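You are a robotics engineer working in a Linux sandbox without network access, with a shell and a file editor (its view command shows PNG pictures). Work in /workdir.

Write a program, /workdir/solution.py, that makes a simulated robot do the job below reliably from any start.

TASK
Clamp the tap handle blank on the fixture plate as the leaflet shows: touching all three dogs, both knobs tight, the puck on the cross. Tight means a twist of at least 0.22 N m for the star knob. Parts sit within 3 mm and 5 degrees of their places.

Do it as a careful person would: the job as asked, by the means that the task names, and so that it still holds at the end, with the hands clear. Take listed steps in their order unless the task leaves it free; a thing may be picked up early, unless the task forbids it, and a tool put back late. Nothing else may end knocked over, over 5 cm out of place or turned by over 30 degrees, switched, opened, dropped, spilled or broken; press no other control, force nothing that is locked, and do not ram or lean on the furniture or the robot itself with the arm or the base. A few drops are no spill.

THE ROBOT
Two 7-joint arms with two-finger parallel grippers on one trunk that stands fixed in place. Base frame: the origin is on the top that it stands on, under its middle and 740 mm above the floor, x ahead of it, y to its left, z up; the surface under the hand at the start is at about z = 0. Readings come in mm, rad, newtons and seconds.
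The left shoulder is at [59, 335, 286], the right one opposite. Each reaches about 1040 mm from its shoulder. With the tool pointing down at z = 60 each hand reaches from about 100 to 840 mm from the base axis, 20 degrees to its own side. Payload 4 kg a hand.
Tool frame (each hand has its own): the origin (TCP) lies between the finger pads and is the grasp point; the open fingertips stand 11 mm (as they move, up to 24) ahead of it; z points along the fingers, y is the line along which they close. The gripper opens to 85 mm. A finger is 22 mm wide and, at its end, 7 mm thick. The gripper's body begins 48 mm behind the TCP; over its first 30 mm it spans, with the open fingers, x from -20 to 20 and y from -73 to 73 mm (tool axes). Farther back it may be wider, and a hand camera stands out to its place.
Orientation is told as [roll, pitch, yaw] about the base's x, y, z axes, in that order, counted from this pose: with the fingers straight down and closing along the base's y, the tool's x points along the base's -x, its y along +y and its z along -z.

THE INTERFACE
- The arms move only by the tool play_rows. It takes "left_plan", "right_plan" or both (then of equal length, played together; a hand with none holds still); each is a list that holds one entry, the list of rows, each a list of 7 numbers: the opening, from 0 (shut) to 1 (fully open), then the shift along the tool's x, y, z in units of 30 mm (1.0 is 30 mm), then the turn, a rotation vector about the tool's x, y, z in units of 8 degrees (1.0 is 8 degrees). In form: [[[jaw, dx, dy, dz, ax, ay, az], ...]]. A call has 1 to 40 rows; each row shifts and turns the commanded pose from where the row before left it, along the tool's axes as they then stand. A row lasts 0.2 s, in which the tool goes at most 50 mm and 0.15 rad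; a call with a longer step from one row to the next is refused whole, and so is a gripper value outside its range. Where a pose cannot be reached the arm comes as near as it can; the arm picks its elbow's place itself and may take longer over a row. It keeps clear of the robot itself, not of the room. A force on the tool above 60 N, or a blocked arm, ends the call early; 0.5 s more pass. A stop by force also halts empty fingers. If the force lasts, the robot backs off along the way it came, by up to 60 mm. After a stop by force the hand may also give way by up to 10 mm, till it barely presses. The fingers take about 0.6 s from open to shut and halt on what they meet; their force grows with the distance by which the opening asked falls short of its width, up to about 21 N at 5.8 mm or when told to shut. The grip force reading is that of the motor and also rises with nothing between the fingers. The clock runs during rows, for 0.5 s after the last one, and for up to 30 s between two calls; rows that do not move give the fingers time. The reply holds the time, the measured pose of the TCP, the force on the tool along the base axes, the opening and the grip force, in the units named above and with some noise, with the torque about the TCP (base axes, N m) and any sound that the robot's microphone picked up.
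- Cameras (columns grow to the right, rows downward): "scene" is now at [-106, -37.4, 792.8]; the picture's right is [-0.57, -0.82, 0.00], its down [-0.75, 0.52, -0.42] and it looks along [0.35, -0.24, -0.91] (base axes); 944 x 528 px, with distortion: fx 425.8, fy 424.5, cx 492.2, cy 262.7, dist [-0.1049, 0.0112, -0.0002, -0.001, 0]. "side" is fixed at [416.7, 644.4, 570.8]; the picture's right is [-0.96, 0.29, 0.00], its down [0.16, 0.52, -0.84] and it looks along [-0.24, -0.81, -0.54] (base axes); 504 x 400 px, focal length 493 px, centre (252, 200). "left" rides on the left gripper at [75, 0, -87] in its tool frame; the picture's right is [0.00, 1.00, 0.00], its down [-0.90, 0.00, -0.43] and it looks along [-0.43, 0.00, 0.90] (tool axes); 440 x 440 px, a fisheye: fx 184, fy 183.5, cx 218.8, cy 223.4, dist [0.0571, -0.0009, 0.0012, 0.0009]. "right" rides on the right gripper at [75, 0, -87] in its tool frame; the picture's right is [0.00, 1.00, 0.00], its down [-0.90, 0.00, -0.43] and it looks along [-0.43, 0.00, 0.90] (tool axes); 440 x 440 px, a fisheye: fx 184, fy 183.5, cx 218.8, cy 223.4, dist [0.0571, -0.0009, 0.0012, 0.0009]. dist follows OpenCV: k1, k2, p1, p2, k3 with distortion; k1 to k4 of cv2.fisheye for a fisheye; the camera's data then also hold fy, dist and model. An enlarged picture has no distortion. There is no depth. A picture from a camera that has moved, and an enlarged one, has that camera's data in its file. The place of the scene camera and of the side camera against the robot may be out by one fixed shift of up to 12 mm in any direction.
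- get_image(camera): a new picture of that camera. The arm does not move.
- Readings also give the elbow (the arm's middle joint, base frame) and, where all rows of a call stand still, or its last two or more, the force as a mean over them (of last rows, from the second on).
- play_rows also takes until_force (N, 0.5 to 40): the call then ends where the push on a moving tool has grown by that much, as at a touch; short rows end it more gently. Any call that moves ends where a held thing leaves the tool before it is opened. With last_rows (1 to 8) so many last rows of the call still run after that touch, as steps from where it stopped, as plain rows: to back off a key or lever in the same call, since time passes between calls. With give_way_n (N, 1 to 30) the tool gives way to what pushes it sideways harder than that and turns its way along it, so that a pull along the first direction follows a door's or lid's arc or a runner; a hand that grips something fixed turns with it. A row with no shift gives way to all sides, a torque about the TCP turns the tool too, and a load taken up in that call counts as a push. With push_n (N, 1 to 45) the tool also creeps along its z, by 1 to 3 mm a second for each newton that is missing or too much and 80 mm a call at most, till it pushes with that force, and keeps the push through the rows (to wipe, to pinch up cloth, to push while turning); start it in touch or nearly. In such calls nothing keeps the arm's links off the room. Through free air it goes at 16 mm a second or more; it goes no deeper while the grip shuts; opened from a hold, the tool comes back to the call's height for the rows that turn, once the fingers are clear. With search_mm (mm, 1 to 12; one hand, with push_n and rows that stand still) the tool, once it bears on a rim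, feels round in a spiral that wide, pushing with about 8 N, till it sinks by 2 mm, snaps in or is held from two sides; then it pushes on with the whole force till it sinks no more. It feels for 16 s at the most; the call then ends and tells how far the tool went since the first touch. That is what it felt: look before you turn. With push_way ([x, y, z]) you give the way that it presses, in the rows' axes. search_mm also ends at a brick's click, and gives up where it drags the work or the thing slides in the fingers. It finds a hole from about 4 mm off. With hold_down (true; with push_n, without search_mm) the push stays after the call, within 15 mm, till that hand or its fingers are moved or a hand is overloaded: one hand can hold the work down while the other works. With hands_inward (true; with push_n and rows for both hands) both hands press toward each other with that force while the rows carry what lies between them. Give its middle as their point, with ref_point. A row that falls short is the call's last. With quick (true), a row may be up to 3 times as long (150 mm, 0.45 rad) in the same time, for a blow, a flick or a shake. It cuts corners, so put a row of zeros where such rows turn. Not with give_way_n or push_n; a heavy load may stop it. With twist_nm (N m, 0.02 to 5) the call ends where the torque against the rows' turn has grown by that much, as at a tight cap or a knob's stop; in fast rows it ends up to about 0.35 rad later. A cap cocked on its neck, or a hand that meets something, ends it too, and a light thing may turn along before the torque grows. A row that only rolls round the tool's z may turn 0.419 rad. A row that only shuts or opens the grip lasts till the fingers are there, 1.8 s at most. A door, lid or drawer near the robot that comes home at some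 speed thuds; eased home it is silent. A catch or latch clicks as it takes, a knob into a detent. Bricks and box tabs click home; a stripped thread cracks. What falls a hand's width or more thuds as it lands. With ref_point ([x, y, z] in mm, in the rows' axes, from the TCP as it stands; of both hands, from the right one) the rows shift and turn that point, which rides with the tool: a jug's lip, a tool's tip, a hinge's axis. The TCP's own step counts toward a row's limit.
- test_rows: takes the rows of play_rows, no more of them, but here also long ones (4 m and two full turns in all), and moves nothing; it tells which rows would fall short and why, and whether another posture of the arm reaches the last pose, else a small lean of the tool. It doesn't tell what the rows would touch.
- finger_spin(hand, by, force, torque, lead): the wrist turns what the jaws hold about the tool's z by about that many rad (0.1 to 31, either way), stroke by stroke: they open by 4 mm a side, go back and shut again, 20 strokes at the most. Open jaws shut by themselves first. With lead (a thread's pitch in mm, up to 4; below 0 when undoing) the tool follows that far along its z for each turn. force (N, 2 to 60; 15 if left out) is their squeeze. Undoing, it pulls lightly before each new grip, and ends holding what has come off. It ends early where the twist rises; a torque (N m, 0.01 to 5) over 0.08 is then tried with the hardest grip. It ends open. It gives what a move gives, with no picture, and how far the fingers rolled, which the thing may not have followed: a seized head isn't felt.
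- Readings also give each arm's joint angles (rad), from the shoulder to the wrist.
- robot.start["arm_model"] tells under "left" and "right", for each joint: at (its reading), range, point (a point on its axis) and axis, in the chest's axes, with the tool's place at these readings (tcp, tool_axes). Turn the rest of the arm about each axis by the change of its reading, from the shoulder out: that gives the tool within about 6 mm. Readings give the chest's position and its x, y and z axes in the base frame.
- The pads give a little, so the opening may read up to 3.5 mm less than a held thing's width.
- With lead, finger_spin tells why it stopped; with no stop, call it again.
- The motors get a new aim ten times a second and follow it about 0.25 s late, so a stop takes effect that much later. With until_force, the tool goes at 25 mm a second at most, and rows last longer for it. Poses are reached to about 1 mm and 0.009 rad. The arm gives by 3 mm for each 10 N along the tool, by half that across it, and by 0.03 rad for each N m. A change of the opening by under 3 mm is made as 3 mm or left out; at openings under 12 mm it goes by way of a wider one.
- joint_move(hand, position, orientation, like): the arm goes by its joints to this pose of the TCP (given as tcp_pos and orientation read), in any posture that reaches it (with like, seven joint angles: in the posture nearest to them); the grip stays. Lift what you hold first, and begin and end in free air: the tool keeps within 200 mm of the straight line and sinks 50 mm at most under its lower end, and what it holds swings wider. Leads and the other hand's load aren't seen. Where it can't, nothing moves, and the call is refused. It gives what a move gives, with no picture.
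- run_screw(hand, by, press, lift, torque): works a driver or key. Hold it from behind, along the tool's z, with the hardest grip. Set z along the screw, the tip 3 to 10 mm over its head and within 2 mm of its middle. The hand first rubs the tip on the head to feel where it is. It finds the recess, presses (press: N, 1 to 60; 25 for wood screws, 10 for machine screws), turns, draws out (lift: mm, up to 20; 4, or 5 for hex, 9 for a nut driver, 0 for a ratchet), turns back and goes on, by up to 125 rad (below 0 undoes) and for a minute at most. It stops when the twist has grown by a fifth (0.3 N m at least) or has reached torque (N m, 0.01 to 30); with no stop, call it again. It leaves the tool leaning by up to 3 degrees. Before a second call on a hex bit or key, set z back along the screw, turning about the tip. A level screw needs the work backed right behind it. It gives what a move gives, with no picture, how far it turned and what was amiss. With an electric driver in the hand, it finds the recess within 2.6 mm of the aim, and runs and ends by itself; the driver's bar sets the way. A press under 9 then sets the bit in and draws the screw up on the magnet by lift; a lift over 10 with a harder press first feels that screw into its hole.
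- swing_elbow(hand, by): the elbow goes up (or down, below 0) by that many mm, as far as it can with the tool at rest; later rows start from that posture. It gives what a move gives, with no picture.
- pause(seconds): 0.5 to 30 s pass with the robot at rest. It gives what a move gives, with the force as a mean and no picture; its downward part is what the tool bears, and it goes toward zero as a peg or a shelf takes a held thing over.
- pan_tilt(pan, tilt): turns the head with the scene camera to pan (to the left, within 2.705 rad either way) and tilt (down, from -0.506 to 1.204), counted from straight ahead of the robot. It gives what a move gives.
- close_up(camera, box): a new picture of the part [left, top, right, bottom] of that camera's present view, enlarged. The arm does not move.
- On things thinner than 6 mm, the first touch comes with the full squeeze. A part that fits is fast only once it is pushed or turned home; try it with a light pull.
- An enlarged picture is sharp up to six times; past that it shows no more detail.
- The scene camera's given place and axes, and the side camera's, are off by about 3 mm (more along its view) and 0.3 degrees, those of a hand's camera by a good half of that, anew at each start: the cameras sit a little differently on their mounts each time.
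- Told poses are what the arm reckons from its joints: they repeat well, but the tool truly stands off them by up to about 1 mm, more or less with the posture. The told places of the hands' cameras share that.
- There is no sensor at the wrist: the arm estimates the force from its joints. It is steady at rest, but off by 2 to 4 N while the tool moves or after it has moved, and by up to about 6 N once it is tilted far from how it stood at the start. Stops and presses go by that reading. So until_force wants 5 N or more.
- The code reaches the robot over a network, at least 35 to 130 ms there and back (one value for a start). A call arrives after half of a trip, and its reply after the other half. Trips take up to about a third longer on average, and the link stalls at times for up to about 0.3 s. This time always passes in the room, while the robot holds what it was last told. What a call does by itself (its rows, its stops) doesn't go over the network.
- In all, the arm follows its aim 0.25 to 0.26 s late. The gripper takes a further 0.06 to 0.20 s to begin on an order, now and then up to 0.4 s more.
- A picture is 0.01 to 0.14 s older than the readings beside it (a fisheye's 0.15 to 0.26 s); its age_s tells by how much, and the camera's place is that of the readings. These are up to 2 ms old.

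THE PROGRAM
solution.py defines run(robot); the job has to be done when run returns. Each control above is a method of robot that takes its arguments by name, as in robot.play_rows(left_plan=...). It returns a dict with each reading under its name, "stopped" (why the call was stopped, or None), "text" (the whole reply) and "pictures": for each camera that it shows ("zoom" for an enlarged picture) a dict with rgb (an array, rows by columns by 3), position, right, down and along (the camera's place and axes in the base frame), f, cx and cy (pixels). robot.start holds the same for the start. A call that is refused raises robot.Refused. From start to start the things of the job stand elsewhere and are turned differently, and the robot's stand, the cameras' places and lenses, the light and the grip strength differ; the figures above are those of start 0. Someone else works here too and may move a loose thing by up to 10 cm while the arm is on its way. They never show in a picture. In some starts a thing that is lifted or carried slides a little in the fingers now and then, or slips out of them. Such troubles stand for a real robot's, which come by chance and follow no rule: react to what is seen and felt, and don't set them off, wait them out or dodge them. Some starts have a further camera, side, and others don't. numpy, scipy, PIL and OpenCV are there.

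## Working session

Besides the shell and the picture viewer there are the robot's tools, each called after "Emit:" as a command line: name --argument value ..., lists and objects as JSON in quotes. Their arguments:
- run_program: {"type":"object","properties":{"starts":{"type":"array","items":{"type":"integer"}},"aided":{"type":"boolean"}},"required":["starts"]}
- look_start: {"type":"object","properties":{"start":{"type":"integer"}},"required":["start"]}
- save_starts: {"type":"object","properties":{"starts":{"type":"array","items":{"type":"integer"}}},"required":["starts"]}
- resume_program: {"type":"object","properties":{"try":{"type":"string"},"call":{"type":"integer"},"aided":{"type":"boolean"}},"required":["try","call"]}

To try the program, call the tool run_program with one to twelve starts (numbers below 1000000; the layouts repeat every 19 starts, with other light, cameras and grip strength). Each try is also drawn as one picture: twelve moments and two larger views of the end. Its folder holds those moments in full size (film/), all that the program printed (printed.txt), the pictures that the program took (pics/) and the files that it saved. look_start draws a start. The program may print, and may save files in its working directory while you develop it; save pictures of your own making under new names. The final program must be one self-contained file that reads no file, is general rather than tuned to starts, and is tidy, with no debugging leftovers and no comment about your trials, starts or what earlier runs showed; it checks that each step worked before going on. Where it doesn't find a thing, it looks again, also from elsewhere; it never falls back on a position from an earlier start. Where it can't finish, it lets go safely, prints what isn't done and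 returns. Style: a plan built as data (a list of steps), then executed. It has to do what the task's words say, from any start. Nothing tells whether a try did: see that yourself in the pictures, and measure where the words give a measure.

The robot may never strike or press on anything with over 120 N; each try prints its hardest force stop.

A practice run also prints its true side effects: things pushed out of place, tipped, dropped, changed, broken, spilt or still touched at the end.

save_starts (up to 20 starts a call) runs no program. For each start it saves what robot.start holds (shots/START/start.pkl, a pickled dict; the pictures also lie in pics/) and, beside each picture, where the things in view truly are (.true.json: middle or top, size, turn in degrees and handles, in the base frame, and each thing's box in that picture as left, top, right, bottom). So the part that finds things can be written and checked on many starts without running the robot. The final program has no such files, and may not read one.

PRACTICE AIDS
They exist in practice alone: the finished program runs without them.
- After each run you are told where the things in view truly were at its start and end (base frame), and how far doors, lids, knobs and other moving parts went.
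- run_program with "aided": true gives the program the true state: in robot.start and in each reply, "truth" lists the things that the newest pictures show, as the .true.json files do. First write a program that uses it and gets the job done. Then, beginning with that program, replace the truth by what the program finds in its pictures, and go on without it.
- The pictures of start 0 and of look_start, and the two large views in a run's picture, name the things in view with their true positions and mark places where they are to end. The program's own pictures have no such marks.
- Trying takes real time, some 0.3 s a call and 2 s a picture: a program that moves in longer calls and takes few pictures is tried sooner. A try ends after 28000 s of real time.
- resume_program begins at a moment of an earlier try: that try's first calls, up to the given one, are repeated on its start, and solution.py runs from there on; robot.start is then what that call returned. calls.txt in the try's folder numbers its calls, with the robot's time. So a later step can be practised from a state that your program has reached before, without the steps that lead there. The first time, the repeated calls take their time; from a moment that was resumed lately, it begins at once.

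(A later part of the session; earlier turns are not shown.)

```bash
cd /workdir; sed -n 1560,2070p solution.py
```

```text
    @property
    def pose(self):
        return shift(*self.place) @ turn(Z, self.heading)

    def __str__(self):
        return f'{self.action} the {self.kind} at {self.place[:2]}'


ENTRY = {'dog': 13.5, 'post': 13.5, 'bar': 20.0}  # how far a part slides into its hole or onto its stud
SHORT_OF_DOGS = (6, -4, 0)  # where long parts are set down, to be pushed home afterwards
PLAY = {'strip': 25, 'blank': 25, 'puck': 1.55}  # how far from its place a part may be seen; 6 in a hole or on a stud
MAX_GAP = 0.5  # between the blank and a dog
FLUSH = PLATE_TOP + 3  # the height of fingertips that bear on both the strip and the blank
SHOVES = [((-125, 18), 0), ((24, -27.5), 90), ((125, 0), 180)]  # where on a long part, and toward which heading
STUD_TOP, THREAD_PITCH = 70.0, 1.25
SNUG_TWIST, FINAL_TWIST = 0.25, 0.4  # N m
PARKING_SPOTS = [(22.5, -42.5), (-22.5, -42.5), (0, -74), (0, -36), (22.5, -76), (-22.5, -76),
                 (135, -42.5), (-135, -42.5)]
PARKING_RESTS = {  # pegs are laid down; a puck or knob that is let go of at a slant falls upright
    'dog': attitudes((90,), 45), 'post': attitudes((90,), 45), 'bar': turn(Z, np.array([0, 180, 90, 270.0])),
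    'puck': attitudes((0, 20, 38, 55, 90, 180), 90), 'knob': attitudes((0, 20, 38, 55, 90, 180), 90),
}
BAR_SLANTS = [  # a bar that has tumbled over is stood on one of its lower edges, from where it falls flat
    shift(*edge) @ turn(axis, degrees) @ shift(*-edge)
    for edge, axis, degrees in ((-12 * Y, X, 45.0), (12 * Y, X, -45.0), (-56 * X, Y, -74.0), (47 * X, Y, 74.0))
]


class Worker:
    """Carries the steps out. Whether a part is in its place is always judged by where it was last seen."""

    def __init__(self, cell, plan):
        self.cell, self.world, self.plan = cell, cell.world, plan
        self.scout = Scout(cell)
        self.finished = set()  # the steps whose result can't be told from a part's place
        self.tries = Counter()
        self.allowance = np.zeros(3)  # no hole guides the puck, so its aim makes up for an earlier miss

    # the state of the job

    def place_of(self, step):
        return self.world.plate.pose @ step.pose

    def occupant(self, step):
        """The part that sits at a step's place, or None."""
        play = PLAY.get(step.kind, 6) + (0.15 * self.tries[step] if step.kind == 'puck' else 0)
        for thing in self.world.all(step.kind):
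            x, y, z = origin(inverse(self.place_of(step)) @ thing.pose)
            askew = apart(alike(thing.kind, thing.pose), self.place_of(step))[1].min()
            if np.hypot(x, y) < play and -3.5 < z < (10.5 if step.kind == 'knob' else 3.5) \
                    and tilt(thing.pose) < (8 if step.kind == 'dog' else 4) and (is_round(step.kind) or askew < 13):
                return thing
        return None

    def open_places(self, kind):
        return [step for step in self.plan if (step.action, step.kind) == ('put', kind) and not self.is_done(step)]

    def loose(self):
        placed = [self.occupant(step) for step in self.plan if step.action == 'put']
        return [thing for thing in self.world.things if thing.kind in PARTS and thing not in placed]

    def is_done(self, step):
        return self.occupant(step) is not None if step.action == 'put' else step in self.finished

    def gaps(self, step):
        """How far the blank is from each of the three dogs."""
        dog_steps = [other for other in self.plan if other.kind == 'dog']
        for dog_step in dog_steps:
            self.occupant(dog_step).pose = self.place_of(dog_step)
        return np.array([self.scout.gap(self.occupant(step), self.occupant(dog_step)) for dog_step in dog_steps])

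    # handling

    def approach(self, move):
        """Brings the fingers down at a thing, after a last look at it; tells the pose that they are meant to have."""
        arm, thing = move.arm, move.thing
        grip = inverse(thing.pose) @ move.start @ move.grip
        self.cell.make_way_for(arm)
        arm.opening = move.opening
        arm.travel(backed_off(thing.pose @ grip, arm.balls()))
        if thing is self.world.plate:
            self.scout.follow_plate(arm.camera.look(origin(thing.pose @ grip), 110))
        else:
            self.last_look(arm.camera, thing)
        goal = thing.pose @ grip
        if not arm.can_follow(goal, shift(z=15) @ goal):
            arm.out_of_reach.append(goal)
            arm.fail(goal, f'the {arm.side} hand cannot get at the {thing.kind} this way')
        if arm.feel(goal @ shift(z=-25)) > 4 or arm.feel(goal) > 3:
            if thing.kind in PARTS:
                self.world.forget(thing)
            arm.fail(goal, f'the fingers met something on their way to the {thing.kind}')
        return goal

    def last_look(self, camera, thing):
        before, along = thing.centre, thing.pose[:3, 0]
        toward_end = np.sign((origin(camera.pose) - before) @ along) * max(0, SOLIDS[thing.kind][0].half_x - 60)
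        view = camera.look(before + toward_end * along, close_half_width(thing.kind) - abs(toward_end) / 2)
        self.scout.review([view], thing)
        if self.world.lost or norm(thing.centre - before) > 3.5:
            raise Trouble(f'something has moved at the {thing.kind}')

    def reach(self, grips):
        """Brings the fingers of a hand down at a point of the plate; tells the arm and the pose it is meant to have."""
        plate = self.world.plate
        arms = self.cell.arms_for(origin(plate.pose @ grips.tools[0]))
        move = cheapest(plan_move(arm, plate, grips, room=0) for arm in arms)
        if move is None:
            raise Trouble('there is no room for the fingers on the plate')
        return move.arm, self.approach(move)

    def shove(self, thing, step, spot, facing):
        """Pushes the strip and what lies on it with the edge of the shut fingers, to a little past their place."""
        place, way = self.place_of(step), turn(Z, facing)[:3, 0]
        off = origin(inverse(place) @ thing.pose @ shift(*spot) - shift(*spot))
        stroke = 7 + max(0, -off @ way)
        start = np.r_[np.add(step.place[:2], spot), FLUSH] - (11 + stroke) * way
        arm, pose = self.reach(grips_at(start, facing))
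        arm.feel(shift(*(stroke + 2) * place[:3, :3] @ way) @ pose, force=8)
        thing.pose = place @ shift(*(off - (off @ way) * way))
        arm.go(pose)
        self.withdraw(arm)

    def pinch(self, point, facing, width):
        """Shuts the fingers at a point of the plate and opens them again, which squares what lies between them."""
        arm, pose = self.reach(grips_at(point, facing, width, width + 22))
        arm.settle(pose)
        arm.shut(width)
        squared = abs(arm.width - width) < 4
        arm.set_opening(width + 12)
        self.withdraw(arm)
        if not squared:
            raise Trouble('the fingers did not close on what they were to square')

    def shut_on(self, move):
        arm = move.arm
        arm.shut(move.grips.width)
        if not (move.grips.width - 4.5 if move.grips.exact else 6) < arm.width < move.grips.width + 4.5:
            arm.fail(arm.pose, f'the fingers closed to {arm.width:.0f} mm, not on the {move.thing.kind}')

    def pick(self, move):
        arm, thing = move.arm, move.thing
        start = inverse(thing.pose) @ move.start
        self.approach(move)
        x, _, z = origin(inverse(arm.pose) @ thing.pose @ start) - origin(inverse(move.grip))
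        self.world.forget(thing)
        self.shut_on(move)
        self.world.lost.remove(thing)
        self.finished -= {step for step in self.finished if (step.action, step.kind) == ('snug', thing.kind)}
        arm.held, arm.hold, arm.held_width = thing, shift(x, 0, z) @ inverse(move.grip), move.grips.width
        if arm.feel(shift(z=15) @ arm.pose, force=12) > 5:
            arm.give_up_load()
            arm.fail(arm.pose, f'the {thing.kind} is stuck')
        self.leave(arm, shift(z=[8, max(15, HIGH - lowest(arm.pose, arm.balls()))]) @ arm.pose)

    def check_hold(self, arm):
        """Looks whether the load has slid or turned in the fingers."""
        kind, tool = arm.held.kind, arm.pose
        resting = Thing(kind, tool @ arm.hold)
        point = origin(tool @ shift(x=100, z=15)) if kind in ('strip', 'blank') else resting.centre
        views = [arm.camera.look(point, min(70, EXTENT[kind] + 5))]
        freedom = np.zeros((4, 6))
        freedom[:3, :3], freedom[3, 3:] = tool[:3, :3].T, tool[:3, 1]
        rated = []
        for drop, swing, turns in [(0, 0, False), *itertools.product((0, 4, 8), (0, -12, 12), [True])]:
            pose = shift(z=-drop) @ tool @ shift(z=15) @ turn(Y, swing) @ shift(z=-15) @ arm.hold
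            thing = fit(Thing(kind, pose), views, freedom[:3 + turns])
            rated.append((support(thing, views)[0] * (1 if turns else 1.2), thing))
        score, thing = best_of(rated)
        aside = (thing.centre - resting.centre) @ tool[:3, 1]
        hold = shift(y=-aside) @ inverse(tool) @ thing.pose
        distance, degrees = apart(hold, arm.hold)
        if score > 0.3 and (distance > 4 or degrees > 3):
            arm.hold = hold

    def aim(self, arm, target, entry=0):
        """Carries the load to right above the target; tells the tool's pose that brings it there."""
        plate, balls = self.world.plate, arm.balls()
        on_plate = inverse(plate.pose) @ target
        goal = target @ inverse(arm.hold)
        arm.travel(shift(z=max(entry + 15, HIGH - lowest(goal, balls))) @ goal)
        self.check_hold(arm)
        view = arm.camera.look(origin(target), 110)
        view.cover_things([Thing(arm.held.kind, arm.pose @ arm.hold)])
        self.scout.follow_plate(view)
        goal = plate.pose @ on_plate @ inverse(arm.hold)
        arm.go(shift(z=origin(arm.pose - goal)[2]) @ goal)
        return goal

    def lower(self, arm, target, entry=0):
        """Carries the load over the target and lowers it; tells how far above the target it came to rest."""
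        goal = self.aim(arm, target, entry)
        if arm.feel(shift(z=entry + 6) @ goal) < 4:
            arm.go(shift(z=entry + 4) @ goal)
            arm.feel(goal, beyond=-4 * Z, force=6)
        return origin(arm.pose - goal)[2]

    def feel_for_hole(self, arm):
        """Presses down and feels round till the load sinks; tells how far it sank."""
        before = arm.pose
        arm.play([arm.row()] * 3, push_n=10, search_mm=4, push_way=arm.own_axes(-Z))
        return origin(before - arm.pose)[2]

    def start_thread(self, arm):
        """Turns a knob on by a good quarter and pulls at it; tells whether its stud holds it."""
        arm.roll(100, THREAD_PITCH)
        turned = arm.pose
        arm.play(arm.rows([shift(z=6) @ turned], step=2) + [arm.row()], until_force=9)
        if origin(arm.pose - turned)[2] < 2.5:
            return True
        arm.feel(turned, force=6)
        arm.roll(-100, THREAD_PITCH)
        return False

    def seat(self, arm, target):
        """Brings the load to where it can be let go of at the target; tells whether it got there."""
        entry = ENTRY.get(arm.held.kind, 0)
        left = self.lower(arm, target, entry)
        if arm.held.kind == 'knob':
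            return left < 8 and (self.start_thread(arm) or self.feel_for_hole(arm) < 6 and self.start_thread(arm))
        if entry and 3 < left < entry + 5:
            left -= self.feel_for_hole(arm)
        return left < max(4, entry - 6)

    def release(self, arm):
        """Lets go of the load, draws the hand back and looks at where the thing has come to lie."""
        thing = arm.give_up_load()
        arm.set_opening(arm.held_width + FINGER_ROOM)
        self.withdraw(arm)
        upright = tilt(thing.pose) < 10
        seen = self.scout.inspect(levelled(thing) if upright else thing, expected=upright)
        if seen:
            self.world.lost.remove(thing)
        return seen

    def leave(self, arm, path):
        """Moves a hand off by two poses, and away from the robot's body if that bars the way."""
        if arm.body_clearance(path).min() < 15 and not arm.can_follow(*path):
            away = min((origin(arm.pose - part.pose) * [1, 1, 0] for part in self.cell.trunk), key=norm)
            path = shift(*np.outer(unit(away), [6, 30])) @ path
        arm.go(*path)

    def withdraw(self, arm):
        """Draws a hand back along its fingers, if they are low or round something."""
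        room = self.world.distance_to_things(origin(arm.pose @ shift(z=20)), self.world.lost)
        if lowest(arm.pose, arm.balls()) < HIGH - 5 or room < 5:
            self.leave(arm, np.array([arm.pose @ shift(z=-20), backed_off(arm.pose, arm.balls())]))

    def target_of(self, step):
        """Where a step's part is set down."""
        offsets = {'strip': SHORT_OF_DOGS, 'blank': SHORT_OF_DOGS, 'puck': self.allowance,
                   'knob': (0, 0, STUD_TOP - 1 - step.place[2])}
        return self.place_of(step) @ shift(*offsets.get(step.kind, ()))

    def direct_move(self, thing, step):
        """A move that brings a part straight to its place; a knob is held upright, so that it can be turned."""
        grips, roll = (grips_across('knob', 0), 120) if thing.kind == 'knob' else (plain_grips(thing.kind), 0)
        target = self.target_of(step)
        arms = self.cell.arms_for((thing.centre + origin(target)) / 2)
        return cheapest(plan_move(arm, thing, grips, target, roll=roll) for arm in arms)

    def is_free(self, kind, pose, things, room):
        balls = carry_balls(pose, balls_of(kind))
        return (World(things).distance_to_things(balls[:, :3]) - balls[:, 3]).min() > room

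    def parking_poses(self, thing):
        """Poses in which a part can be left on spots of the plate that are free and stay so, the best first."""
        others = [other for other in self.world.things if other is not thing and other is not self.world.plate]
        others += [Thing(kind, self.target_of(step))
                   for kind in PARTS if kind != thing.kind for step in self.open_places(kind)]
        for rest in PARKING_RESTS.get(thing.kind, ()):
            rest = rest @ shift(*-Thing(thing.kind, np.eye(4)).centre)
            rest = shift(z=PLATE_TOP - Thing(thing.kind, rest).bottom) @ rest
            poses = (self.world.plate.pose @ shift(*spot) @ rest for spot in PARKING_SPOTS)
            yield from itertools.islice((pose for pose in poses if self.is_free(thing.kind, pose, others, 12)), 2)

    def parking_move(self, thing, last_resort):
        """A move that leaves a part where it is easier to take for its own step; or None."""
        step = self.open_places(thing.kind)[0]
        takes = (plan_move(arm, thing, grips) for arm in self.cell.arms for grips in all_grips(thing.kind, last_resort))
        takes = sorted(filter(None, takes), key=lambda take: take.cost)
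        slants = BAR_SLANTS if thing.kind == 'bar' and tilt(thing.pose) > 60 else [np.eye(4)]
        best = None
        for pose in self.parking_poses(thing) if takes else ():
            good_enough = takes[0].cost + 5
            final = tilt(pose) < 1 or thing.kind in ENTRY  # the part stays so, and is taken on from there
            stuck = final and self.direct_move(Thing(thing.kind, pose), step) is None
            moves = (plan_move(take.arm, thing, take.grips, pose @ slant) for take in takes for slant in slants)
            if not (stuck and best) and (move := cheapest(moves, good_enough)):
                move.cost += 50 * stuck
                best = cheapest([best, move], good_enough)
                if best.cost < good_enough or not final:
                    break
        return best

    def choose(self, things, step):
        """The move for a step; of the last two parts of a kind it leaves one that can be brought to the other place."""
        things = sorted(things, key=lambda thing: round(tilt(thing.pose) / 20))
        moves = (self.direct_move(thing, step) for thing in things)
        if len(things) == 2 and step.kind in ('bar', 'knob'):
            moves = list(moves)
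            for move in filter(None, moves):
                other = things[things[0] is move.thing]
                move.cost += 10 * (self.direct_move(other, self.open_places(step.kind)[1]) is None)
        return cheapest(moves)

    def park_one(self, things):
        """Moves the first of these things that can be moved to a parking spot."""
        move = next(filter(None, (self.parking_move(thing, last) for last in (False, True) for thing in things)), None)
        if move is None:
            self.world.forget(things[0])
            raise Trouble(f'there is no way to take the {things[0].kind}')
        self.pick(move)
        self.lower(move.arm, move.target)
        self.release(move.arm)

    # actions

    def survey(self, step):
        self.scout.survey(pan=(-0.1, 0.15, -0.35)[self.tries[step] % 3])
        self.finished.add(step)

    def put(self, step):
        loose = self.loose()
        things = [thing for thing in loose if thing.kind == step.kind]
        in_the_way = [thing for thing in loose if thing not in things
                      and not self.is_free(step.kind, self.target_of(step), [thing], 5)]
        if in_the_way:
            return self.park_one(in_the_way)
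        move = self.choose(things, step)
        if move is None:
            near = [other for other in loose if min(norm(other.centre - thing.centre) for thing in things) < 70]
            return self.park_one(sorted(near, key=lambda thing: thing.kind != step.kind))
        arm = move.arm
        self.pick(move)
        for _ in range(3):
            if self.seat(arm, move.target):
                break
            arm.go(shift(z=max(5, HIGH - lowest(arm.pose, arm.balls()))) @ arm.pose)
        else:
            arm.fail(arm.pose, f'the {step.kind} does not go into its place')
        seen = self.release(arm)
        if seen and step.kind == 'puck' and apart(seen.pose, self.place_of(step))[0] < 5:
            self.allowance -= origin(inverse(self.place_of(step)) @ seen.pose) * [0.7, 0.7, 0]

    def snug(self, step):
        """Looks whether a long part is at the dogs, and pushes it there if it is not.

        The dogs sit loosely and would lean if the blank were pushed against them. The strip meets them at their feet,
        so the fingers always bear on both parts, and leave the blank flush with the strip.
        """
        thing, leeway = self.occupant(step), 0.1 * self.tries[step]
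        near = self.scout.locate(thing, step.pose)[0] < 1.5 + 2 * leeway
        wide = near and step.kind == 'blank' and self.gaps(step) > MAX_GAP + leeway
        if near and not np.any(wide):
            return self.finished.add(step)
        for spot, facing in SHOVES if near and wide[0] and leeway else SHOVES[1:]:
            self.shove(thing, step, spot, facing)
        self.pinch((22, step.place[1] + 1.2, FLUSH), 90, WIDTHS[step.kind])

    def square(self, step):
        """Looks whether a bar lies square to the blank, and turns it by its heel if it does not."""
        if self.scout.locate(self.occupant(step), step.pose)[1] < 2.5:
            return self.finished.add(step)
        self.pinch(origin(step.pose @ shift(-44, 0, 2)), 0, WIDTHS['bar'])

    def look_again(self, thing, expected):
        self.world.things.remove(thing)
        found = self.scout.inspect(Thing(thing.kind, expected), expected=True)
        if not found:
            self.world.lost.append(thing)
        return found

    def reach_knob(self, step):
        """Brings the fingers down round a knob; tells the move and by how many degrees the hand can then roll."""
        knob = self.occupant(step)
        for stroke in (240, 180, 120, 60):
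            if move := cheapest(plan_move(arm, knob, grips_across('knob', 0), room=13, roll=stroke)
                                for arm in self.cell.arms_for(knob.centre)):
                self.approach(move)
                return move, stroke
        raise Trouble('there is no room to turn the knob')

    def loosen(self, step):
        self.finished.discard(step)
        move, stroke = self.reach_knob(step)
        for _ in range(-(-180 // stroke)):
            move.arm.roll(stroke)
            self.shut_on(move)
            move.arm.roll(-stroke, THREAD_PITCH)
            move.arm.set_opening(move.opening)
        self.withdraw(move.arm)

    def tighten(self, step):
        """Screws a knob down, stroke by stroke, till it takes the twist."""
        move, stroke = self.reach_knob(step)
        arm, knob, tight = move.arm, move.thing, False
        first = heading(arm.pose)

        def turned():
            return (first - heading(arm.pose) + 30) % 360 - 30

        for _ in range(12 * 360 // stroke):
            self.shut_on(move)
            if arm.roll(stroke - turned(), THREAD_PITCH, twist_nm=SNUG_TWIST):
                arm.set_opening(move.opening)
                self.shut_on(move)
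                tight = 'torque' in (arm.roll(30, THREAD_PITCH, step=1.2, twist_nm=FINAL_TWIST) or '')
            arm.set_opening(move.opening)
            if tight:
                break
            arm.roll(-60 * ((turned() + 5) // 60))
        expected = shift(*origin(self.place_of(step))) @ turn(Z, heading(arm.pose @ inverse(move.grip)))
        self.withdraw(arm)
        knob = self.look_again(knob, expected)
        if not (tight and knob and abs(origin(knob.pose - expected)[2]) < 3):
            raise Trouble('the knob is not tight on its bar')
        self.finished.add(step)

    def verify(self, step):
        """Measures whether the clamped blank still touches the dogs; if not, the clamping is undone to be done over."""
        blank, leeway = self.occupant(step), 0.2 * self.tries[step]
        if self.scout.locate(blank, step.pose)[0] < 2.5 + leeway and (self.gaps(step) < 2 * MAX_GAP + leeway).all():
            blank.pose = self.place_of(step)
            return self.finished.add(step)
        self.finished -= {other for other in self.plan if other.action == 'square' or other.kind == 'blank'}
        for other in self.plan:
            if other.action == 'tighten':
                self.loosen(other)

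    def check(self, step):
        """Draws the hands clear and looks once more at all the parts."""
        self.scout.review(self.scout.overview()[1])
        if not self.world.lost:
            self.finished.add(step)

    def recover(self):
        """After trouble: sets down what is held, opens the fingers and draws the hands back."""
        for arm in self.cell.arms:
            if arm.held:
                self.put_aside(arm)
            elif arm.opening == 0:
                arm.set_opening(arm.width + FINGER_ROOM)
            self.withdraw(arm)

    def put_aside(self, arm):
        thing = arm.held
        if lowest(arm.pose, arm.balls()) > HIGH - 25:
            grips = Grips(arm.held_width, inverse(arm.hold)[None], np.zeros(1))
            poses = itertools.chain(self.parking_poses(thing), [thing.pose])
            move = next(filter(None, (plan_move(arm, thing, grips, pose) for pose in poses)), None)
            if move:
                self.lower(arm, move.target)
            else:
                arm.feel(shift(z=-lowest(arm.pose, arm.balls())) @ arm.pose)
        self.release(arm)


# ---------------------------------------------------------------- the plan

STOCK_PLACE = (-2.4, 34.9)  # the middle of a long part that touches all three dogs
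PLAN = [
    Step('survey', 'plate'),
    *(Step('put', 'dog', (*hole, 18)) for hole in ((-135, 25), (-45, 70), (90, 70))),
    Step('put', 'strip', (*STOCK_PLACE, 18)),
    Step('snug', 'strip', (*STOCK_PLACE, 18)),
    Step('put', 'blank', (*STOCK_PLACE, 26)),
    Step('snug', 'blank', (*STOCK_PLACE, 26)),
    *(Step('put', 'post', (u, -65, 18)) for u, _ in STUDS),
    *(Step('put', 'bar', (*stud, 50), heading=90) for stud in STUDS),
    *(Step('put', 'knob', (*stud, 62)) for stud in STUDS),
    Step('snug', 'blank', (*STOCK_PLACE, 26)),
    *(Step('square', 'bar', (*stud, 50), heading=90) for stud in STUDS),
    *(Step('tighten', 'knob', (*stud, 62)) for stud in STUDS),
    Step('verify', 'blank', (*STOCK_PLACE, 26)),
    Step('put', 'puck', (*STOCK_PLACE, 50)),
    Step('check', 'plate'),
]
MAX_TRIES = 12


def run(robot):
    worker, troubled = Worker(Cell(robot), PLAN), False

    def undone():
        return [step for step in PLAN if not worker.is_done(step)]

    while undone() and max(worker.tries.values(), default=0) < MAX_TRIES:
        step = undone()[0]
        try:
            worker.recover()
            if step.action != 'survey':
                if troubled:
                    worker.scout.check_plate()
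                worker.scout.take_stock()
                step = undone()[0]
            getattr(worker, step.action)(step)
            troubled = False
        except Exception as trouble:  # whatever it was, the next round begins by making the hands safe
            print(f'Trouble with "{step}": {trouble}')
            troubled = True
        worker.tries[step] += 1
    try:
        worker.recover()
        worker.cell.make_way_for(None)
    except (Trouble, robot.Refused) as trouble:
        print(f'Trouble on the way to rest: {trouble}')
    print('Not done: ' + '; '.join(map(str, undone())) if undone() else 'The blank is clamped.')
```

Emit:
run_program --starts '[230,231,232,233,234,235,236,237,238,239]'

```text
start 230: the program ran to its end; ended at 1227 s after 753 calls; force stops 0; side effects: none; picture: runs/065_start230/film.png
truly, at the start (base frame, mm): fixture plate middle [220.0, -100.0, 35.0], turned -90.0 degrees; brass stop dog middle [284.0, 282.0, 30.0], turned 72.0 degrees; brass stop dog middle [279.0, 244.0, 30.0], turned 173.0 degrees; brass stop dog middle [269.0, 104.0, 30.0], turned -154.0 degrees; fiberboard spoil strip middle [315.0, -543.0, 26.0], turned -2.0 degrees; walnut tap handle blank middle [317.0, -456.0, 34.0], turned -2.0 degrees; touch-off puck middle [322.0, 105.0, 20.0], turned -11.0 degrees; heel post middle [90.0, 264.0, 11.0], turned -93.0 degrees; clamp bar middle [260.0, -376.0, 28.0], turned -92.0 degrees; heel post middle [271.0, 146.0, 35.0], turned -169.0 degrees; clamp bar middle [380.0, -379.0, 28.0], turned -92.0 degrees; star knob middle [364.0, 263.0, 24.0], turned -146.0 degrees; star knob middle [218.0, 136.0, 24.0], turned 83.0 degrees; fixture leaflet middle [497.0, -71.0, 133.0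], turned -86.0 degrees; pin board middle [250.0, 200.0, 14.0], turned -93.0 degrees
truly, at the end (base frame, mm): fixture plate middle [220.0, -98.0, 35.0], turned -90.0 degrees; brass stop dog middle [245.0, 37.0, 22.0], turned -12.0 degrees; brass stop dog middle [291.0, -188.0, 22.0], turned -123.0 degrees; brass stop dog middle [291.0, -53.0, 22.0], turned 165.0 degrees; fiberboard spoil strip middle [255.0, -96.0, 22.0], turned 90.0 degrees; walnut tap handle blank middle [255.0, -96.0, 38.0], turned 90.0 degrees; touch-off puck middle [255.0, -95.0, 58.0], turned -7.0 degrees; heel post middle [156.0, -188.0, 27.0], turned -33.0 degrees; clamp bar middle [195.0, -9.0, 56.0], turned -90.0 degrees; heel post middle [155.0, -8.0, 27.0], turned -111.0 degrees; clamp bar middle [196.0, -189.0, 56.0], turned -90.0 degrees; star knob middle [200.0, -188.0, 73.0], turned -124.0 degrees; star knob middle [200.0, -8.0, 76.0], turned -87.0 degrees; blue towel middle [122.0, -697.0, 24.0], its own corners [[118.0, -642.0, 1.0], [-6.0, -675.0, 15.0], [117.0, -745.0, 48.0], [249.0, -610.0, 1.0]], 22% lying open; folded green t-shirt middle [93.0, 716.0, 29.0], turned -89.0 degrees; folded green t-shirt middle [110.0, 721.0, 9.0], turned -91.0 degrees
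Trouble with "put the post at (90, -65)": the right hand did not arrive (stopped in row 3 (right hand): the held thing left the tool; the commanded pose is now the measured one)
Trouble with "put the post at (90, -65)": the post slipped out of the fingers
The blank is clamped.

start 231: the program ran to its end; ended at 999 s after 613 calls; force stops 0; side effects: none; picture: runs/065_start231/film.png
truly, at the start (base frame, mm): fixture plate middle [270.0, -150.0, 35.0], turned -90.0 degrees; brass stop dog middle [235.0, 293.0, 8.0], turned 180.0 degrees; brass stop dog middle [413.0, 150.0, 18.0], turned 43.0 degrees; brass stop dog middle [245.0, 154.0, 30.0], turned -118.0 degrees; fiberboard spoil strip middle [306.0, -556.0, 26.0], turned -2.0 degrees; walnut tap handle blank middle [309.0, -469.0, 34.0], turned -2.0 degrees; touch-off puck middle [332.0, 40.0, 15.0], turned -7.0 degrees; heel post middle [193.0, 258.0, 23.0], turned 80.0 degrees; clamp bar middle [251.0, -390.0, 28.0], turned -92.0 degrees; heel post middle [279.0, 52.0, 35.0], turned 165.0 degrees; clamp bar middle [371.0, -393.0, 28.0], turned -92.0 degrees; star knob middle [426.0, 208.0, 14.0], turned 49.0 degrees; star knob middle [164.0, 97.0, 12.0], turned 40.0 degrees; fixture leaflet middle [570.0, -167.0, 133.0], turned -89.0 degrees; pin board middle [290.0, 150.0, 14.0], turned -90.0 degrees; stock board middle [308.0, -471.0, 11.0], turned -92.0 degrees
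truly, at the end (base frame, mm): fixture plate middle [270.0, -150.0, 35.0], turned -90.0 degrees; brass stop dog middle [341.0, -240.0, 22.0], turned -6.0 degrees; brass stop dog middle [341.0, -105.0, 22.0], turned 54.0 degrees; brass stop dog middle [295.0, -14.0, 22.0], turned -121.0 degrees; fiberboard spoil strip middle [305.0, -147.0, 22.0], turned 90.0 degrees; walnut tap handle blank middle [305.0, -147.0, 38.0], turned 90.0 degrees; touch-off puck middle [305.0, -148.0, 58.0], turned -25.0 degrees; heel post middle [206.0, -239.0, 27.0], turned 158.0 degrees; clamp bar middle [247.0, -59.0, 56.0], turned -90.0 degrees; heel post middle [205.0, -59.0, 27.0], turned -121.0 degrees; clamp bar middle [246.0, -239.0, 56.0], turned -90.0 degrees; star knob middle [250.0, -240.0, 73.0], turned -126.0 degrees; star knob middle [250.0, -60.0, 73.0], turned 46.0 degrees; folded green t-shirt middle [143.0, 666.0, 29.0], turned -89.0 degrees; folded green t-shirt middle [160.0, 671.0, 9.0], turned -91.0 degrees; blue towel middle [172.0, -747.0, 24.0], its own corners [[168.0, -692.0, 1.0], [44.0, -725.0, 15.0], [167.0, -795.0, 48.0], [299.0, -660.0, 1.0]], 22% lying open
Trouble with "put the dog at (90, 70)": the dog slipped out of the fingers
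The blank is clamped.

start 232: the program ran to its end; ended at 988 s after 617 calls; force stops 0; side effects: none; picture: runs/065_start232/film.png
truly, at the start (base frame, mm): fixture plate middle [270.0, -150.0, 35.0], turned -90.0 degrees; brass stop dog middle [413.0, 222.0, 18.0], turned -102.0 degrees; brass stop dog middle [332.0, 171.0, 30.0], turned -69.0 degrees; brass stop dog middle [366.0, 61.0, 30.0], turned -9.0 degrees; fiberboard spoil strip middle [310.0, -539.0, 26.0], turned 1.0 degrees; walnut tap handle blank middle [308.0, -452.0, 34.0], turned 1.0 degrees; touch-off puck middle [245.0, 193.0, 20.0], turned 67.0 degrees; heel post middle [167.0, 201.0, 23.0], turned 128.0 degrees; clamp bar middle [247.0, -375.0, 28.0], turned -89.0 degrees; heel post middle [427.0, 176.0, 14.0], turned -74.0 degrees; clamp bar middle [367.0, -373.0, 28.0], turned -89.0 degrees; star knob middle [194.0, 261.0, 12.0], turned -75.0 degrees; star knob middle [277.0, 59.0, 24.0], turned -34.0 degrees; fixture leaflet middle [568.0, -98.0, 133.0], turned -88.0 degrees; pin board middle [290.0, 150.0, 14.0], turned -90.0 degrees
truly, at the end (base frame, mm): fixture plate middle [270.0, -150.0, 35.0], turned -90.0 degrees; brass stop dog middle [341.0, -240.0, 22.0], turned -124.0 degrees; brass stop dog middle [341.0, -105.0, 22.0], turned -130.0 degrees; brass stop dog middle [295.0, -14.0, 22.0], turned -15.0 degrees; fiberboard spoil strip middle [305.0, -147.0, 22.0], turned 90.0 degrees; walnut tap handle blank middle [305.0, -147.0, 38.0], turned 90.0 degrees; touch-off puck middle [305.0, -148.0, 58.0], turned -86.0 degrees; heel post middle [205.0, -60.0, 27.0], turned 141.0 degrees; clamp bar middle [247.0, -241.0, 56.0], turned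 -90.0 degrees; heel post middle [205.0, -240.0, 27.0], turned -79.0 degrees; clamp bar middle [247.0, -61.0, 56.0], turned -90.0 degrees; star knob middle [250.0, -60.0, 73.0], turned 117.0 degrees; star knob middle [250.0, -240.0, 73.0], turned -70.0 degrees; folded green t-shirt middle [144.0, 666.0, 29.0], turned -89.0 degrees; blue towel middle [172.0, -747.0, 24.0], its own corners [[167.0, -692.0, 1.0], [44.0, -725.0, 15.0], [166.0, -795.0, 48.0], [298.0, -660.0, 1.0]], 22% lying open; folded green t-shirt middle [161.0, 671.0, 9.0], turned -91.0 degrees
Trouble with "put the knob at (90, -20)": the fingers closed to 0 mm, not on the knob
Trouble with "put the puck at (-2.4, 34.9)": the puck slipped out of the fingers
The blank is clamped.

start 233: the program ran to its end; ended at 1094 s after 662 calls; force stops 0; side effects: none; picture: runs/065_start233/film.png
truly, at the start (base frame, mm): fixture plate middle [270.0, -150.0, 35.0], turned -90.0 degrees; brass stop dog middle [262.0, 41.0, 18.0], turned -121.0 degrees; brass stop dog middle [220.0, 258.0, 18.0], turned 22.0 degrees; brass stop dog middle [405.0, 9.0, 8.0], turned 1.0 degrees; fiberboard spoil strip middle [292.0, -557.0, 26.0], turned 0.0 degrees; walnut tap handle blank middle [292.0, -470.0, 34.0], turned 0.0 degrees; touch-off puck middle [314.0, 64.0, 20.0], turned 33.0 degrees; heel post middle [271.0, 262.0, 15.0], turned 178.0 degrees; clamp bar middle [231.0, -392.0, 28.0], turned -90.0 degrees; heel post middle [404.0, 103.0, 35.0], turned 166.0 degrees; clamp bar middle [351.0, -391.0, 28.0], turned -90.0 degrees; star knob middle [373.0, 228.0, 24.0], turned 27.0 degrees; star knob middle [386.0, 157.0, 24.0], turned -86.0 degrees; fixture leaflet middle [569.0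, -278.0, 133.0], turned -93.0 degrees; pin board middle [290.0, 150.0, 14.0], turned -90.0 degrees; stock board middle [292.0, -472.0, 11.0], turned -90.0 degrees
truly, at the end (base frame, mm): fixture plate middle [270.0, -150.0, 35.0], turned -90.0 degrees; brass stop dog middle [340.0, -105.0, 22.0], turned -141.0 degrees; brass stop dog middle [295.0, -14.0, 22.0], turned -15.0 degrees; brass stop dog middle [340.0, -240.0, 22.0], turned -45.0 degrees; fiberboard spoil strip middle [305.0, -147.0, 22.0], turned 90.0 degrees; walnut tap handle blank middle [304.0, -147.0, 38.0], turned 90.0 degrees; touch-off puck middle [306.0, -147.0, 58.0], turned -31.0 degrees; heel post middle [205.0, -240.0, 27.0], turned -100.0 degrees; clamp bar middle [246.0, -241.0, 56.0], turned -90.0 degrees; heel post middle [205.0, -60.0, 27.0], turned -122.0 degrees; clamp bar middle [246.0, -60.0, 56.0], turned -90.0 degrees; star knob middle [250.0, -240.0, 73.0], turned -69.0 degrees; star knob middle [250.0, -60.0, 73.0], turned -168.0 degrees; folded green t-shirt middle [144.0, 666.0, 29.0], turned -89.0 degrees; blue towel middle [172.0, -747.0, 24.0], its own corners [[167.0, -692.0, 1.0], [44.0, -725.0, 15.0], [166.0, -795.0, 48.0], [298.0, -660.0, 1.0]], 22% lying open; folded green t-shirt middle [161.0, 671.0, 9.0], turned -91.0 degrees
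Trouble with "put the dog at (90, 70)": the dog slipped out of the fingers
Trouble with "put the dog at (90, 70)": the dog slipped out of the fingers
Trouble with "put the post at (90, -65)": something has moved at the post
Trouble with "put the post at (90, -65)": something has moved at the post
Trouble with "put the post at (90, -65)": something has moved at the post
Trouble with "put the post at (90, -65)": something has moved at the post
The blank is clamped.

start 234: the program ran to its end; ended at 886 s after 535 calls; force stops 0; side effects: none; picture: runs/065_start234/film.png
truly, at the start (base frame, mm): fixture plate middle [232.0, -144.0, 35.0], turned -83.0 degrees; brass stop dog middle [308.0, 258.0, 18.0], turned 156.0 degrees; brass stop dog middle [246.0, 191.0, 30.0], turned 11.0 degrees; brass stop dog middle [340.0, 53.0, 30.0], turned -25.0 degrees; fiberboard spoil strip middle [298.0, -567.0, 26.0], turned -4.0 degrees; walnut tap handle blank middle [304.0, -480.0, 34.0], turned -4.0 degrees; touch-off puck middle [290.0, 102.0, 20.0], turned 100.0 degrees; heel post middle [415.0, 44.0, 23.0], turned 45.0 degrees; clamp bar middle [249.0, -399.0, 28.0], turned -94.0 degrees; heel post middle [193.0, 52.0, 35.0], turned 7.0 degrees; clamp bar middle [369.0, -406.0, 28.0], turned -94.0 degrees; star knob middle [389.0, 216.0, 24.0], turned 72.0 degrees; star knob middle [401.0, 114.0, 24.0], turned -97.0 degrees; fixture leaflet middle [573.0, -186.0, 133.0], turned -89.0 degrees; stock board middle [304.0, -482.0, 11.0], turned -94.0 degrees; pin board middle [290.0, 150.0, 14.0], turned -90.0 degrees
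truly, at the end (base frame, mm): fixture plate middle [232.0, -144.0, 35.0], turned -83.0 degrees; brass stop dog middle [313.0, -225.0, 22.0], turned -158.0 degrees; brass stop dog middle [241.0, -7.0, 22.0], turned -5.0 degrees; brass stop dog middle [297.0, -91.0, 22.0], turned -8.0 degrees; fiberboard spoil strip middle [267.0, -137.0, 22.0], turned 97.0 degrees; walnut tap handle blank middle [267.0, -138.0, 38.0], turned 97.0 degrees; touch-off puck middle [267.0, -137.0, 58.0], turned 106.0 degrees; heel post middle [157.0, -62.0, 27.0], turned 11.0 degrees; clamp bar middle [198.0, -57.0, 56.0], turned -83.0 degrees; heel post middle [178.0, -241.0, 27.0], turned 93.0 degrees; clamp bar middle [219.0, -236.0, 56.0], turned -84.0 degrees; star knob middle [202.0, -57.0, 73.0], turned 61.0 degrees; star knob middle [223.0, -236.0, 73.0], turned -126.0 degrees; folded green t-shirt middle [143.0, 666.0, 29.0], turned -89.0 degrees; blue towel middle [172.0, -747.0, 24.0], its own corners [[168.0, -692.0, 1.0], [44.0, -725.0, 15.0], [167.0, -795.0, 48.0], [299.0, -660.0, 1.0]], 22% lying open; folded green t-shirt middle [160.0, 671.0, 9.0], turned -91.0 degrees
The blank is clamped.

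start 235: the program ran to its end; ended at 1380 s after 874 calls; force stops 0; side effects: none; picture: runs/065_start235/film.png
truly, at the start (base frame, mm): fixture plate middle [220.0, -200.0, 35.0], turned -90.0 degrees; brass stop dog middle [123.0, 94.0, 18.0], turned 117.0 degrees; brass stop dog middle [177.0, 3.0, 18.0], turned 103.0 degrees; brass stop dog middle [358.0, 167.0, 30.0], turned 85.0 degrees; fiberboard spoil strip middle [249.0, -618.0, 26.0], turned 6.0 degrees; walnut tap handle blank middle [241.0, -532.0, 34.0], turned 6.0 degrees; touch-off puck middle [214.0, 65.0, 20.0], turned 107.0 degrees; heel post middle [156.0, 221.0, 15.0], turned 33.0 degrees; clamp bar middle [173.0, -460.0, 28.0], turned -84.0 degrees; heel post middle [353.0, -65.0, 11.0], turned 174.0 degrees; clamp bar middle [293.0, -448.0, 28.0], turned -84.0 degrees; star knob middle [300.0, 170.0, 24.0], turned -121.0 degrees; star knob middle [300.0, 31.0, 24.0], turned 109.0 degrees; fixture leaflet middle [486.0, -123.0, 133.0], turned -90.0 degrees; pin board middle [244.0, 108.0, 14.0], turned -91.0 degrees
truly, at the end (base frame, mm): fixture plate middle [220.0, -200.0, 35.0], turned -90.0 degrees; brass stop dog middle [291.0, -290.0, 22.0], turned 140.0 degrees; brass stop dog middle [291.0, -155.0, 22.0], turned 78.0 degrees; brass stop dog middle [245.0, -64.0, 22.0], turned 78.0 degrees; fiberboard spoil strip middle [255.0, -197.0, 22.0], turned 90.0 degrees; walnut tap handle blank middle [255.0, -197.0, 38.0], turned 90.0 degrees; touch-off puck middle [255.0, -196.0, 58.0], turned 91.0 degrees; heel post middle [155.0, -110.0, 27.0], turned 12.0 degrees; clamp bar middle [197.0, -289.0, 56.0], turned -90.0 degrees; heel post middle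 [155.0, -290.0, 27.0], turned -178.0 degrees; clamp bar middle [196.0, -110.0, 56.0], turned -90.0 degrees; star knob middle [200.0, -110.0, 73.0], turned -125.0 degrees; star knob middle [201.0, -290.0, 73.0], turned -61.0 degrees; folded green t-shirt middle [93.0, 616.0, 29.0], turned -89.0 degrees; stock board middle [241.0, -534.0, 11.0], turned -84.0 degrees; folded green t-shirt middle [110.0, 621.0, 9.0], turned -91.0 degrees
Trouble with "put the post at (-90, -65)": the fingers met something on their way to the post
Trouble with "put the puck at (-2.4, 34.9)": something has moved at the puck
The blank is clamped.

start 236: the program ran to its end; ended at 1009 s after 583 calls; force stops 0; side effects: none; picture: runs/065_start236/film.png
truly, at the start (base frame, mm): fixture plate middle [232.0, -108.0, 35.0], turned 176.0 degrees; brass stop dog middle [268.0, 141.0, 18.0], turned 80.0 degrees; brass stop dog middle [160.0, 214.0, 13.0], turned -78.0 degrees; brass stop dog middle [169.0, 346.0, 18.0], turned -98.0 degrees; fiberboard spoil strip middle [293.0, -456.0, 26.0], turned -1.0 degrees; walnut tap handle blank middle [294.0, -369.0, 34.0], turned -1.0 degrees; touch-off puck middle [364.0, 359.0, 15.0], turned 80.0 degrees; heel post middle [242.0, 272.0, 31.0], turned 20.0 degrees; clamp bar middle [235.0, -290.0, 28.0], turned -91.0 degrees; heel post middle [197.0, 139.0, 15.0], turned 39.0 degrees; clamp bar middle [355.0, -292.0, 28.0], turned -91.0 degrees; star knob middle [360.0, 300.0, 24.0], turned 90.0 degrees; star knob middle [390.0, 169.0, 24.0], turned -85.0 degrees; fixture leaflet middle [569.0, 26.0, 133.0], turned -89.0 degrees; pin board middle [290.0, 250.0, 14.0], turned -90.0 degrees; green t-shirt middle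 [548.0, 728.0, 48.0], its own corners (two of the hem, then the upper outer ends) [[642.0, 736.0, 7.0], [537.0, 709.0, 6.0], [628.0, 857.0, 16.0], [617.0, 668.0, 5.0]], the middle of its top edge [437.0, 760.0, 9.0], 12% lying open
truly, at the end (base frame, mm): fixture plate middle [232.0, -108.0, 35.0], turned 176.0 degrees; brass stop dog middle [365.0, -142.0, 22.0], turned 152.0 degrees; brass stop dog middle [137.0, -171.0, 22.0], turned -156.0 degrees; brass stop dog middle [272.0, -181.0, 22.0], turned -74.0 degrees; fiberboard spoil strip middle [232.0, -142.0, 22.0], turned -4.0 degrees; walnut tap handle blank middle [232.0, -142.0, 38.0], turned -4.0 degrees; touch-off puck middle [231.0, -143.0, 58.0], turned 138.0 degrees; heel post middle [326.0, -49.0, 27.0], turned 173.0 degrees; clamp bar middle [324.0, -90.0, 56.0], turned 176.0 degrees; heel post middle [147.0, -36.0, 27.0], turned -123.0 degrees; clamp bar middle [145.0, -77.0, 56.0], turned 177.0 degrees; star knob middle [323.0, -94.0, 73.0], turned 14.0 degrees; star knob middle [143.0, -81.0, 73.0], turned -162.0 degrees; blue towel middle [172.0, -647.0, 24.0], its own corners [[168.0, -592.0, 1.0], [44.0, -625.0, 15.0], [167.0, -695.0, 48.0], [299.0, -560.0, 1.0]], 22% lying open; folded green t-shirt middle [143.0, 766.0, 29.0], turned -89.0 degrees; folded green t-shirt middle [160.0, 771.0, 9.0], turned -91.0 degrees
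Trouble with "put the post at (-90, -65)": no free way for the right hand
The blank is clamped.

start 237: the program ran to its end; ended at 851 s after 538 calls; force stops 0; side effects: none; picture: runs/065_start237/film.png
truly, at the start (base frame, mm): fixture plate middle [266.0, -75.0, 35.0], turned -26.0 degrees; brass stop dog middle [246.0, 235.0, 30.0], turned -98.0 degrees; brass stop dog middle [263.0, 349.0, 30.0], turned 93.0 degrees; brass stop dog middle [312.0, 189.0, 30.0], turned -41.0 degrees; fiberboard spoil strip middle [325.0, -498.0, 26.0], turned 0.0 degrees; walnut tap handle blank middle [326.0, -411.0, 34.0], turned 0.0 degrees; touch-off puck middle [206.0, 357.0, 16.0], turned 81.0 degrees; heel post middle [317.0, 246.0, 35.0], turned -98.0 degrees; clamp bar middle [266.0, -333.0, 28.0], turned -90.0 degrees; heel post middle [244.0, 168.0, 35.0], turned 126.0 degrees; clamp bar middle [386.0, -333.0, 28.0], turned -90.0 degrees; star knob middle [367.0, 325.0, 24.0], turned -45.0 degrees; star knob middle [388.0, 225.0, 24.0], turned -75.0 degrees; fixture leaflet middle [560.0, -50.0, 133.0], turned -90.0 degrees; green t-shirt middle [548.0, 728.0, 48.0], its own corners (two of the hem, then the upper outer ends) [[642.0, 736.0, 7.0], [537.0, 709.0, 6.0], [628.0, 857.0, 16.0], [617.0, 668.0, 5.0]], the middle of its top edge [437.0, 760.0, 9.0], 12% lying open; pin board middle [290.0, 250.0, 14.0], turned -90.0 degrees
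truly, at the end (base frame, mm): fixture plate middle [266.0, -74.0, 35.0], turned -26.0 degrees; brass stop dog middle [378.0, -50.0, 22.0], turned 143.0 degrees; brass stop dog middle [256.0, 8.0, 22.0], turned 8.0 degrees; brass stop dog middle [156.0, 8.0, 22.0], turned -39.0 degrees; fiberboard spoil strip middle [279.0, -42.0, 22.0], turned -26.0 degrees; walnut tap handle blank middle [279.0, -42.0, 38.0], turned -26.0 degrees; touch-off puck middle [279.0, -42.0, 58.0], turned 148.0 degrees; heel post middle [319.0, -172.0, 27.0], turned 162.0 degrees; clamp bar middle [337.0, -135.0, 56.0], turned -26.0 degrees; heel post middle [157.0, -94.0, 27.0], turned 155.0 degrees; clamp bar middle [176.0, -57.0, 56.0], turned -26.0 degrees; star knob middle [339.0, -132.0, 73.0], turned 176.0 degrees; star knob middle [177.0, -53.0, 73.0], turned -66.0 degrees; blue towel middle [172.0, -647.0, 24.0], its own corners [[168.0, -592.0, 1.0], [44.0, -625.0, 15.0], [167.0, -695.0, 48.0], [299.0, -560.0, 1.0]], 22% lying open; folded green t-shirt middle [143.0, 766.0, 29.0], turned -89.0 degrees; folded green t-shirt middle [160.0, 771.0, 9.0], turned -91.0 degrees
The blank is clamped.

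start 238: the program ran to its end; ended at 925 s after 560 calls; force stops 0; side effects: none; picture: runs/065_start238/film.png
truly, at the start (base frame, mm): fixture plate middle [265.0, -97.0, 35.0], turned 170.0 degrees; brass stop dog middle [240.0, 176.0, 30.0], turned -84.0 degrees; brass stop dog middle [180.0, 62.0, 30.0], turned -179.0 degrees; brass stop dog middle [265.0, 112.0, 30.0], turned 128.0 degrees; fiberboard spoil strip middle [300.0, -542.0, 26.0], turned 2.0 degrees; walnut tap handle blank middle [297.0, -455.0, 34.0], turned 2.0 degrees; touch-off puck middle [346.0, 55.0, 20.0], turned -170.0 degrees; heel post middle [265.0, 26.0, 11.0], turned 71.0 degrees; clamp bar middle [236.0, -379.0, 28.0], turned -88.0 degrees; heel post middle [167.0, 101.0, 23.0], turned 19.0 degrees; clamp bar middle [356.0, -376.0, 28.0], turned -88.0 degrees; star knob middle [369.0, 219.0, 24.0], turned 76.0 degrees; star knob middle [384.0, 144.0, 24.0], turned 149.0 degrees; fixture leaflet middle [574.0, -94.0, 133.0], turned -92.0 degrees; green t-shirt middle [548.0, 628.0, 48.0], its own corners (two of the hem, then the upper outer ends) [[642.0, 636.0, 7.0], [537.0, 609.0, 6.0], [628.0, 757.0, 16.0], [617.0, 568.0, 5.0]], the middle of its top edge [437.0, 660.0, 9.0], 12% lying open; shirt tub middle [540.0, 650.0, 43.0], turned -90.0 degrees
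truly, at the end (base frame, mm): fixture plate middle [265.0, -97.0, 35.0], turned 170.0 degrees; brass stop dog middle [394.0, -146.0, 22.0], turned -145.0 degrees; brass stop dog middle [297.0, -174.0, 22.0], turned 150.0 degrees; brass stop dog middle [164.0, -150.0, 22.0], turned -134.0 degrees; fiberboard spoil strip middle [261.0, -132.0, 22.0], turned -10.0 degrees; walnut tap handle blank middle [261.0, -132.0, 38.0], turned -10.0 degrees; touch-off puck middle [262.0, -131.0, 58.0], turned 136.0 degrees; heel post middle [188.0, -17.0, 27.0], turned 5.0 degrees; clamp bar middle [181.0, -58.0, 56.0], turned 170.0 degrees; heel post middle [365.0, -49.0, 27.0], turned -48.0 degrees; clamp bar middle [359.0, -90.0, 56.0], turned 170.0 degrees; star knob middle [180.0, -62.0, 73.0], turned 126.0 degrees; star knob middle [357.0, -93.0, 73.0], turned -164.0 degrees; folded green t-shirt middle [143.0, 666.0, 29.0], turned -89.0 degrees; folded green t-shirt middle [160.0, 671.0, 9.0], turned -91.0 degrees; blue towel middle [172.0, -747.0, 24.0], its own corners [[168.0, -692.0, 1.0], [44.0, -725.0, 15.0], [167.0, -795.0, 48.0], [299.0, -660.0, 1.0]], 22% lying open
The blank is clamped.

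start 239: the program ran to its end; ended at 1702 s after 1071 calls; force stops 0; side effects: none; picture: runs/065_start239/film.png
truly, at the start (base frame, mm): fixture plate middle [270.0, -150.0, 35.0], turned -90.0 degrees; brass stop dog middle [288.0, 42.0, 18.0], turned -178.0 degrees; brass stop dog middle [244.0, 174.0, 27.0], turned 101.0 degrees; brass stop dog middle [224.0, 256.0, 18.0], turned 56.0 degrees; fiberboard spoil strip middle [295.0, -551.0, 26.0], turned -4.0 degrees; walnut tap handle blank middle [301.0, -464.0, 34.0], turned -4.0 degrees; touch-off puck middle [390.0, 121.0, 20.0], turned -55.0 degrees; heel post middle [249.0, 36.0, 14.0], turned 17.0 degrees; clamp bar middle [246.0, -382.0, 28.0], turned -94.0 degrees; heel post middle [166.0, 241.0, 23.0], turned 53.0 degrees; clamp bar middle [366.0, -390.0, 28.0], turned -94.0 degrees; star knob middle [353.0, 219.0, 24.0], turned -97.0 degrees; star knob middle [378.0, 40.0, 18.0], turned -91.0 degrees; green t-shirt middle [548.0, 628.0, 48.0], its own corners (two of the hem, then the upper outer ends) [[642.0, 636.0, 7.0], [537.0, 609.0, 6.0], [628.0, 757.0, 16.0], [617.0, 568.0, 5.0]], the middle of its top edge [437.0, 660.0, 9.0], 12% lying open; shirt tub middle [540.0, 650.0, 43.0], turned -90.0 degrees; fixture leaflet middle [567.0, -93.0, 133.0], turned -94.0 degrees
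truly, at the end (base frame, mm): fixture plate middle [270.0, -151.0, 35.0], turned -90.0 degrees; brass stop dog middle [294.0, -15.0, 22.0], turned -165.0 degrees; brass stop dog middle [341.0, -241.0, 22.0], turned 124.0 degrees; brass stop dog middle [340.0, -106.0, 22.0], turned 44.0 degrees; fiberboard spoil strip middle [305.0, -148.0, 22.0], turned 90.0 degrees; walnut tap handle blank middle [305.0, -148.0, 38.0], turned 90.0 degrees; touch-off puck middle [303.0, -149.0, 58.0], turned -104.0 degrees; heel post middle [187.0, -240.0, 41.0], turned 138.0 degrees; clamp bar middle [247.0, -240.0, 56.0], turned -91.0 degrees; heel post middle [205.0, -61.0, 27.0], turned 68.0 degrees; clamp bar middle [246.0, -61.0, 56.0], turned -90.0 degrees; star knob middle [251.0, -241.0, 73.0], turned -137.0 degrees; star knob middle [250.0, -61.0, 73.0], turned -64.0 degrees; folded green t-shirt middle [143.0, 666.0, 29.0], turned -89.0 degrees; blue towel middle [172.0, -747.0, 24.0], its own corners [[168.0, -692.0, 1.0], [44.0, -725.0, 15.0], [167.0, -795.0, 48.0], [299.0, -660.0, 1.0]], 22% lying open; folded green t-shirt middle [160.0, 671.0, 9.0], turned -91.0 degrees
Trouble with "put the bar at (90, -20)": the right hand did not arrive (it fell short)
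Trouble with "put the bar at (90, -20)": the left hand did not arrive (it fell short)
Trouble with "put the bar at (90, -20)": the left hand did not arrive (it fell short)
Trouble with "put the knob at (-90, -20)": the fingers closed to 0 mm, not on the knob
Trouble with "put the knob at (-90, -20)": not found: knob
Trouble with "tighten the knob at (90, -20)": the knob is not tight on its bar
The blank is clamped.
```

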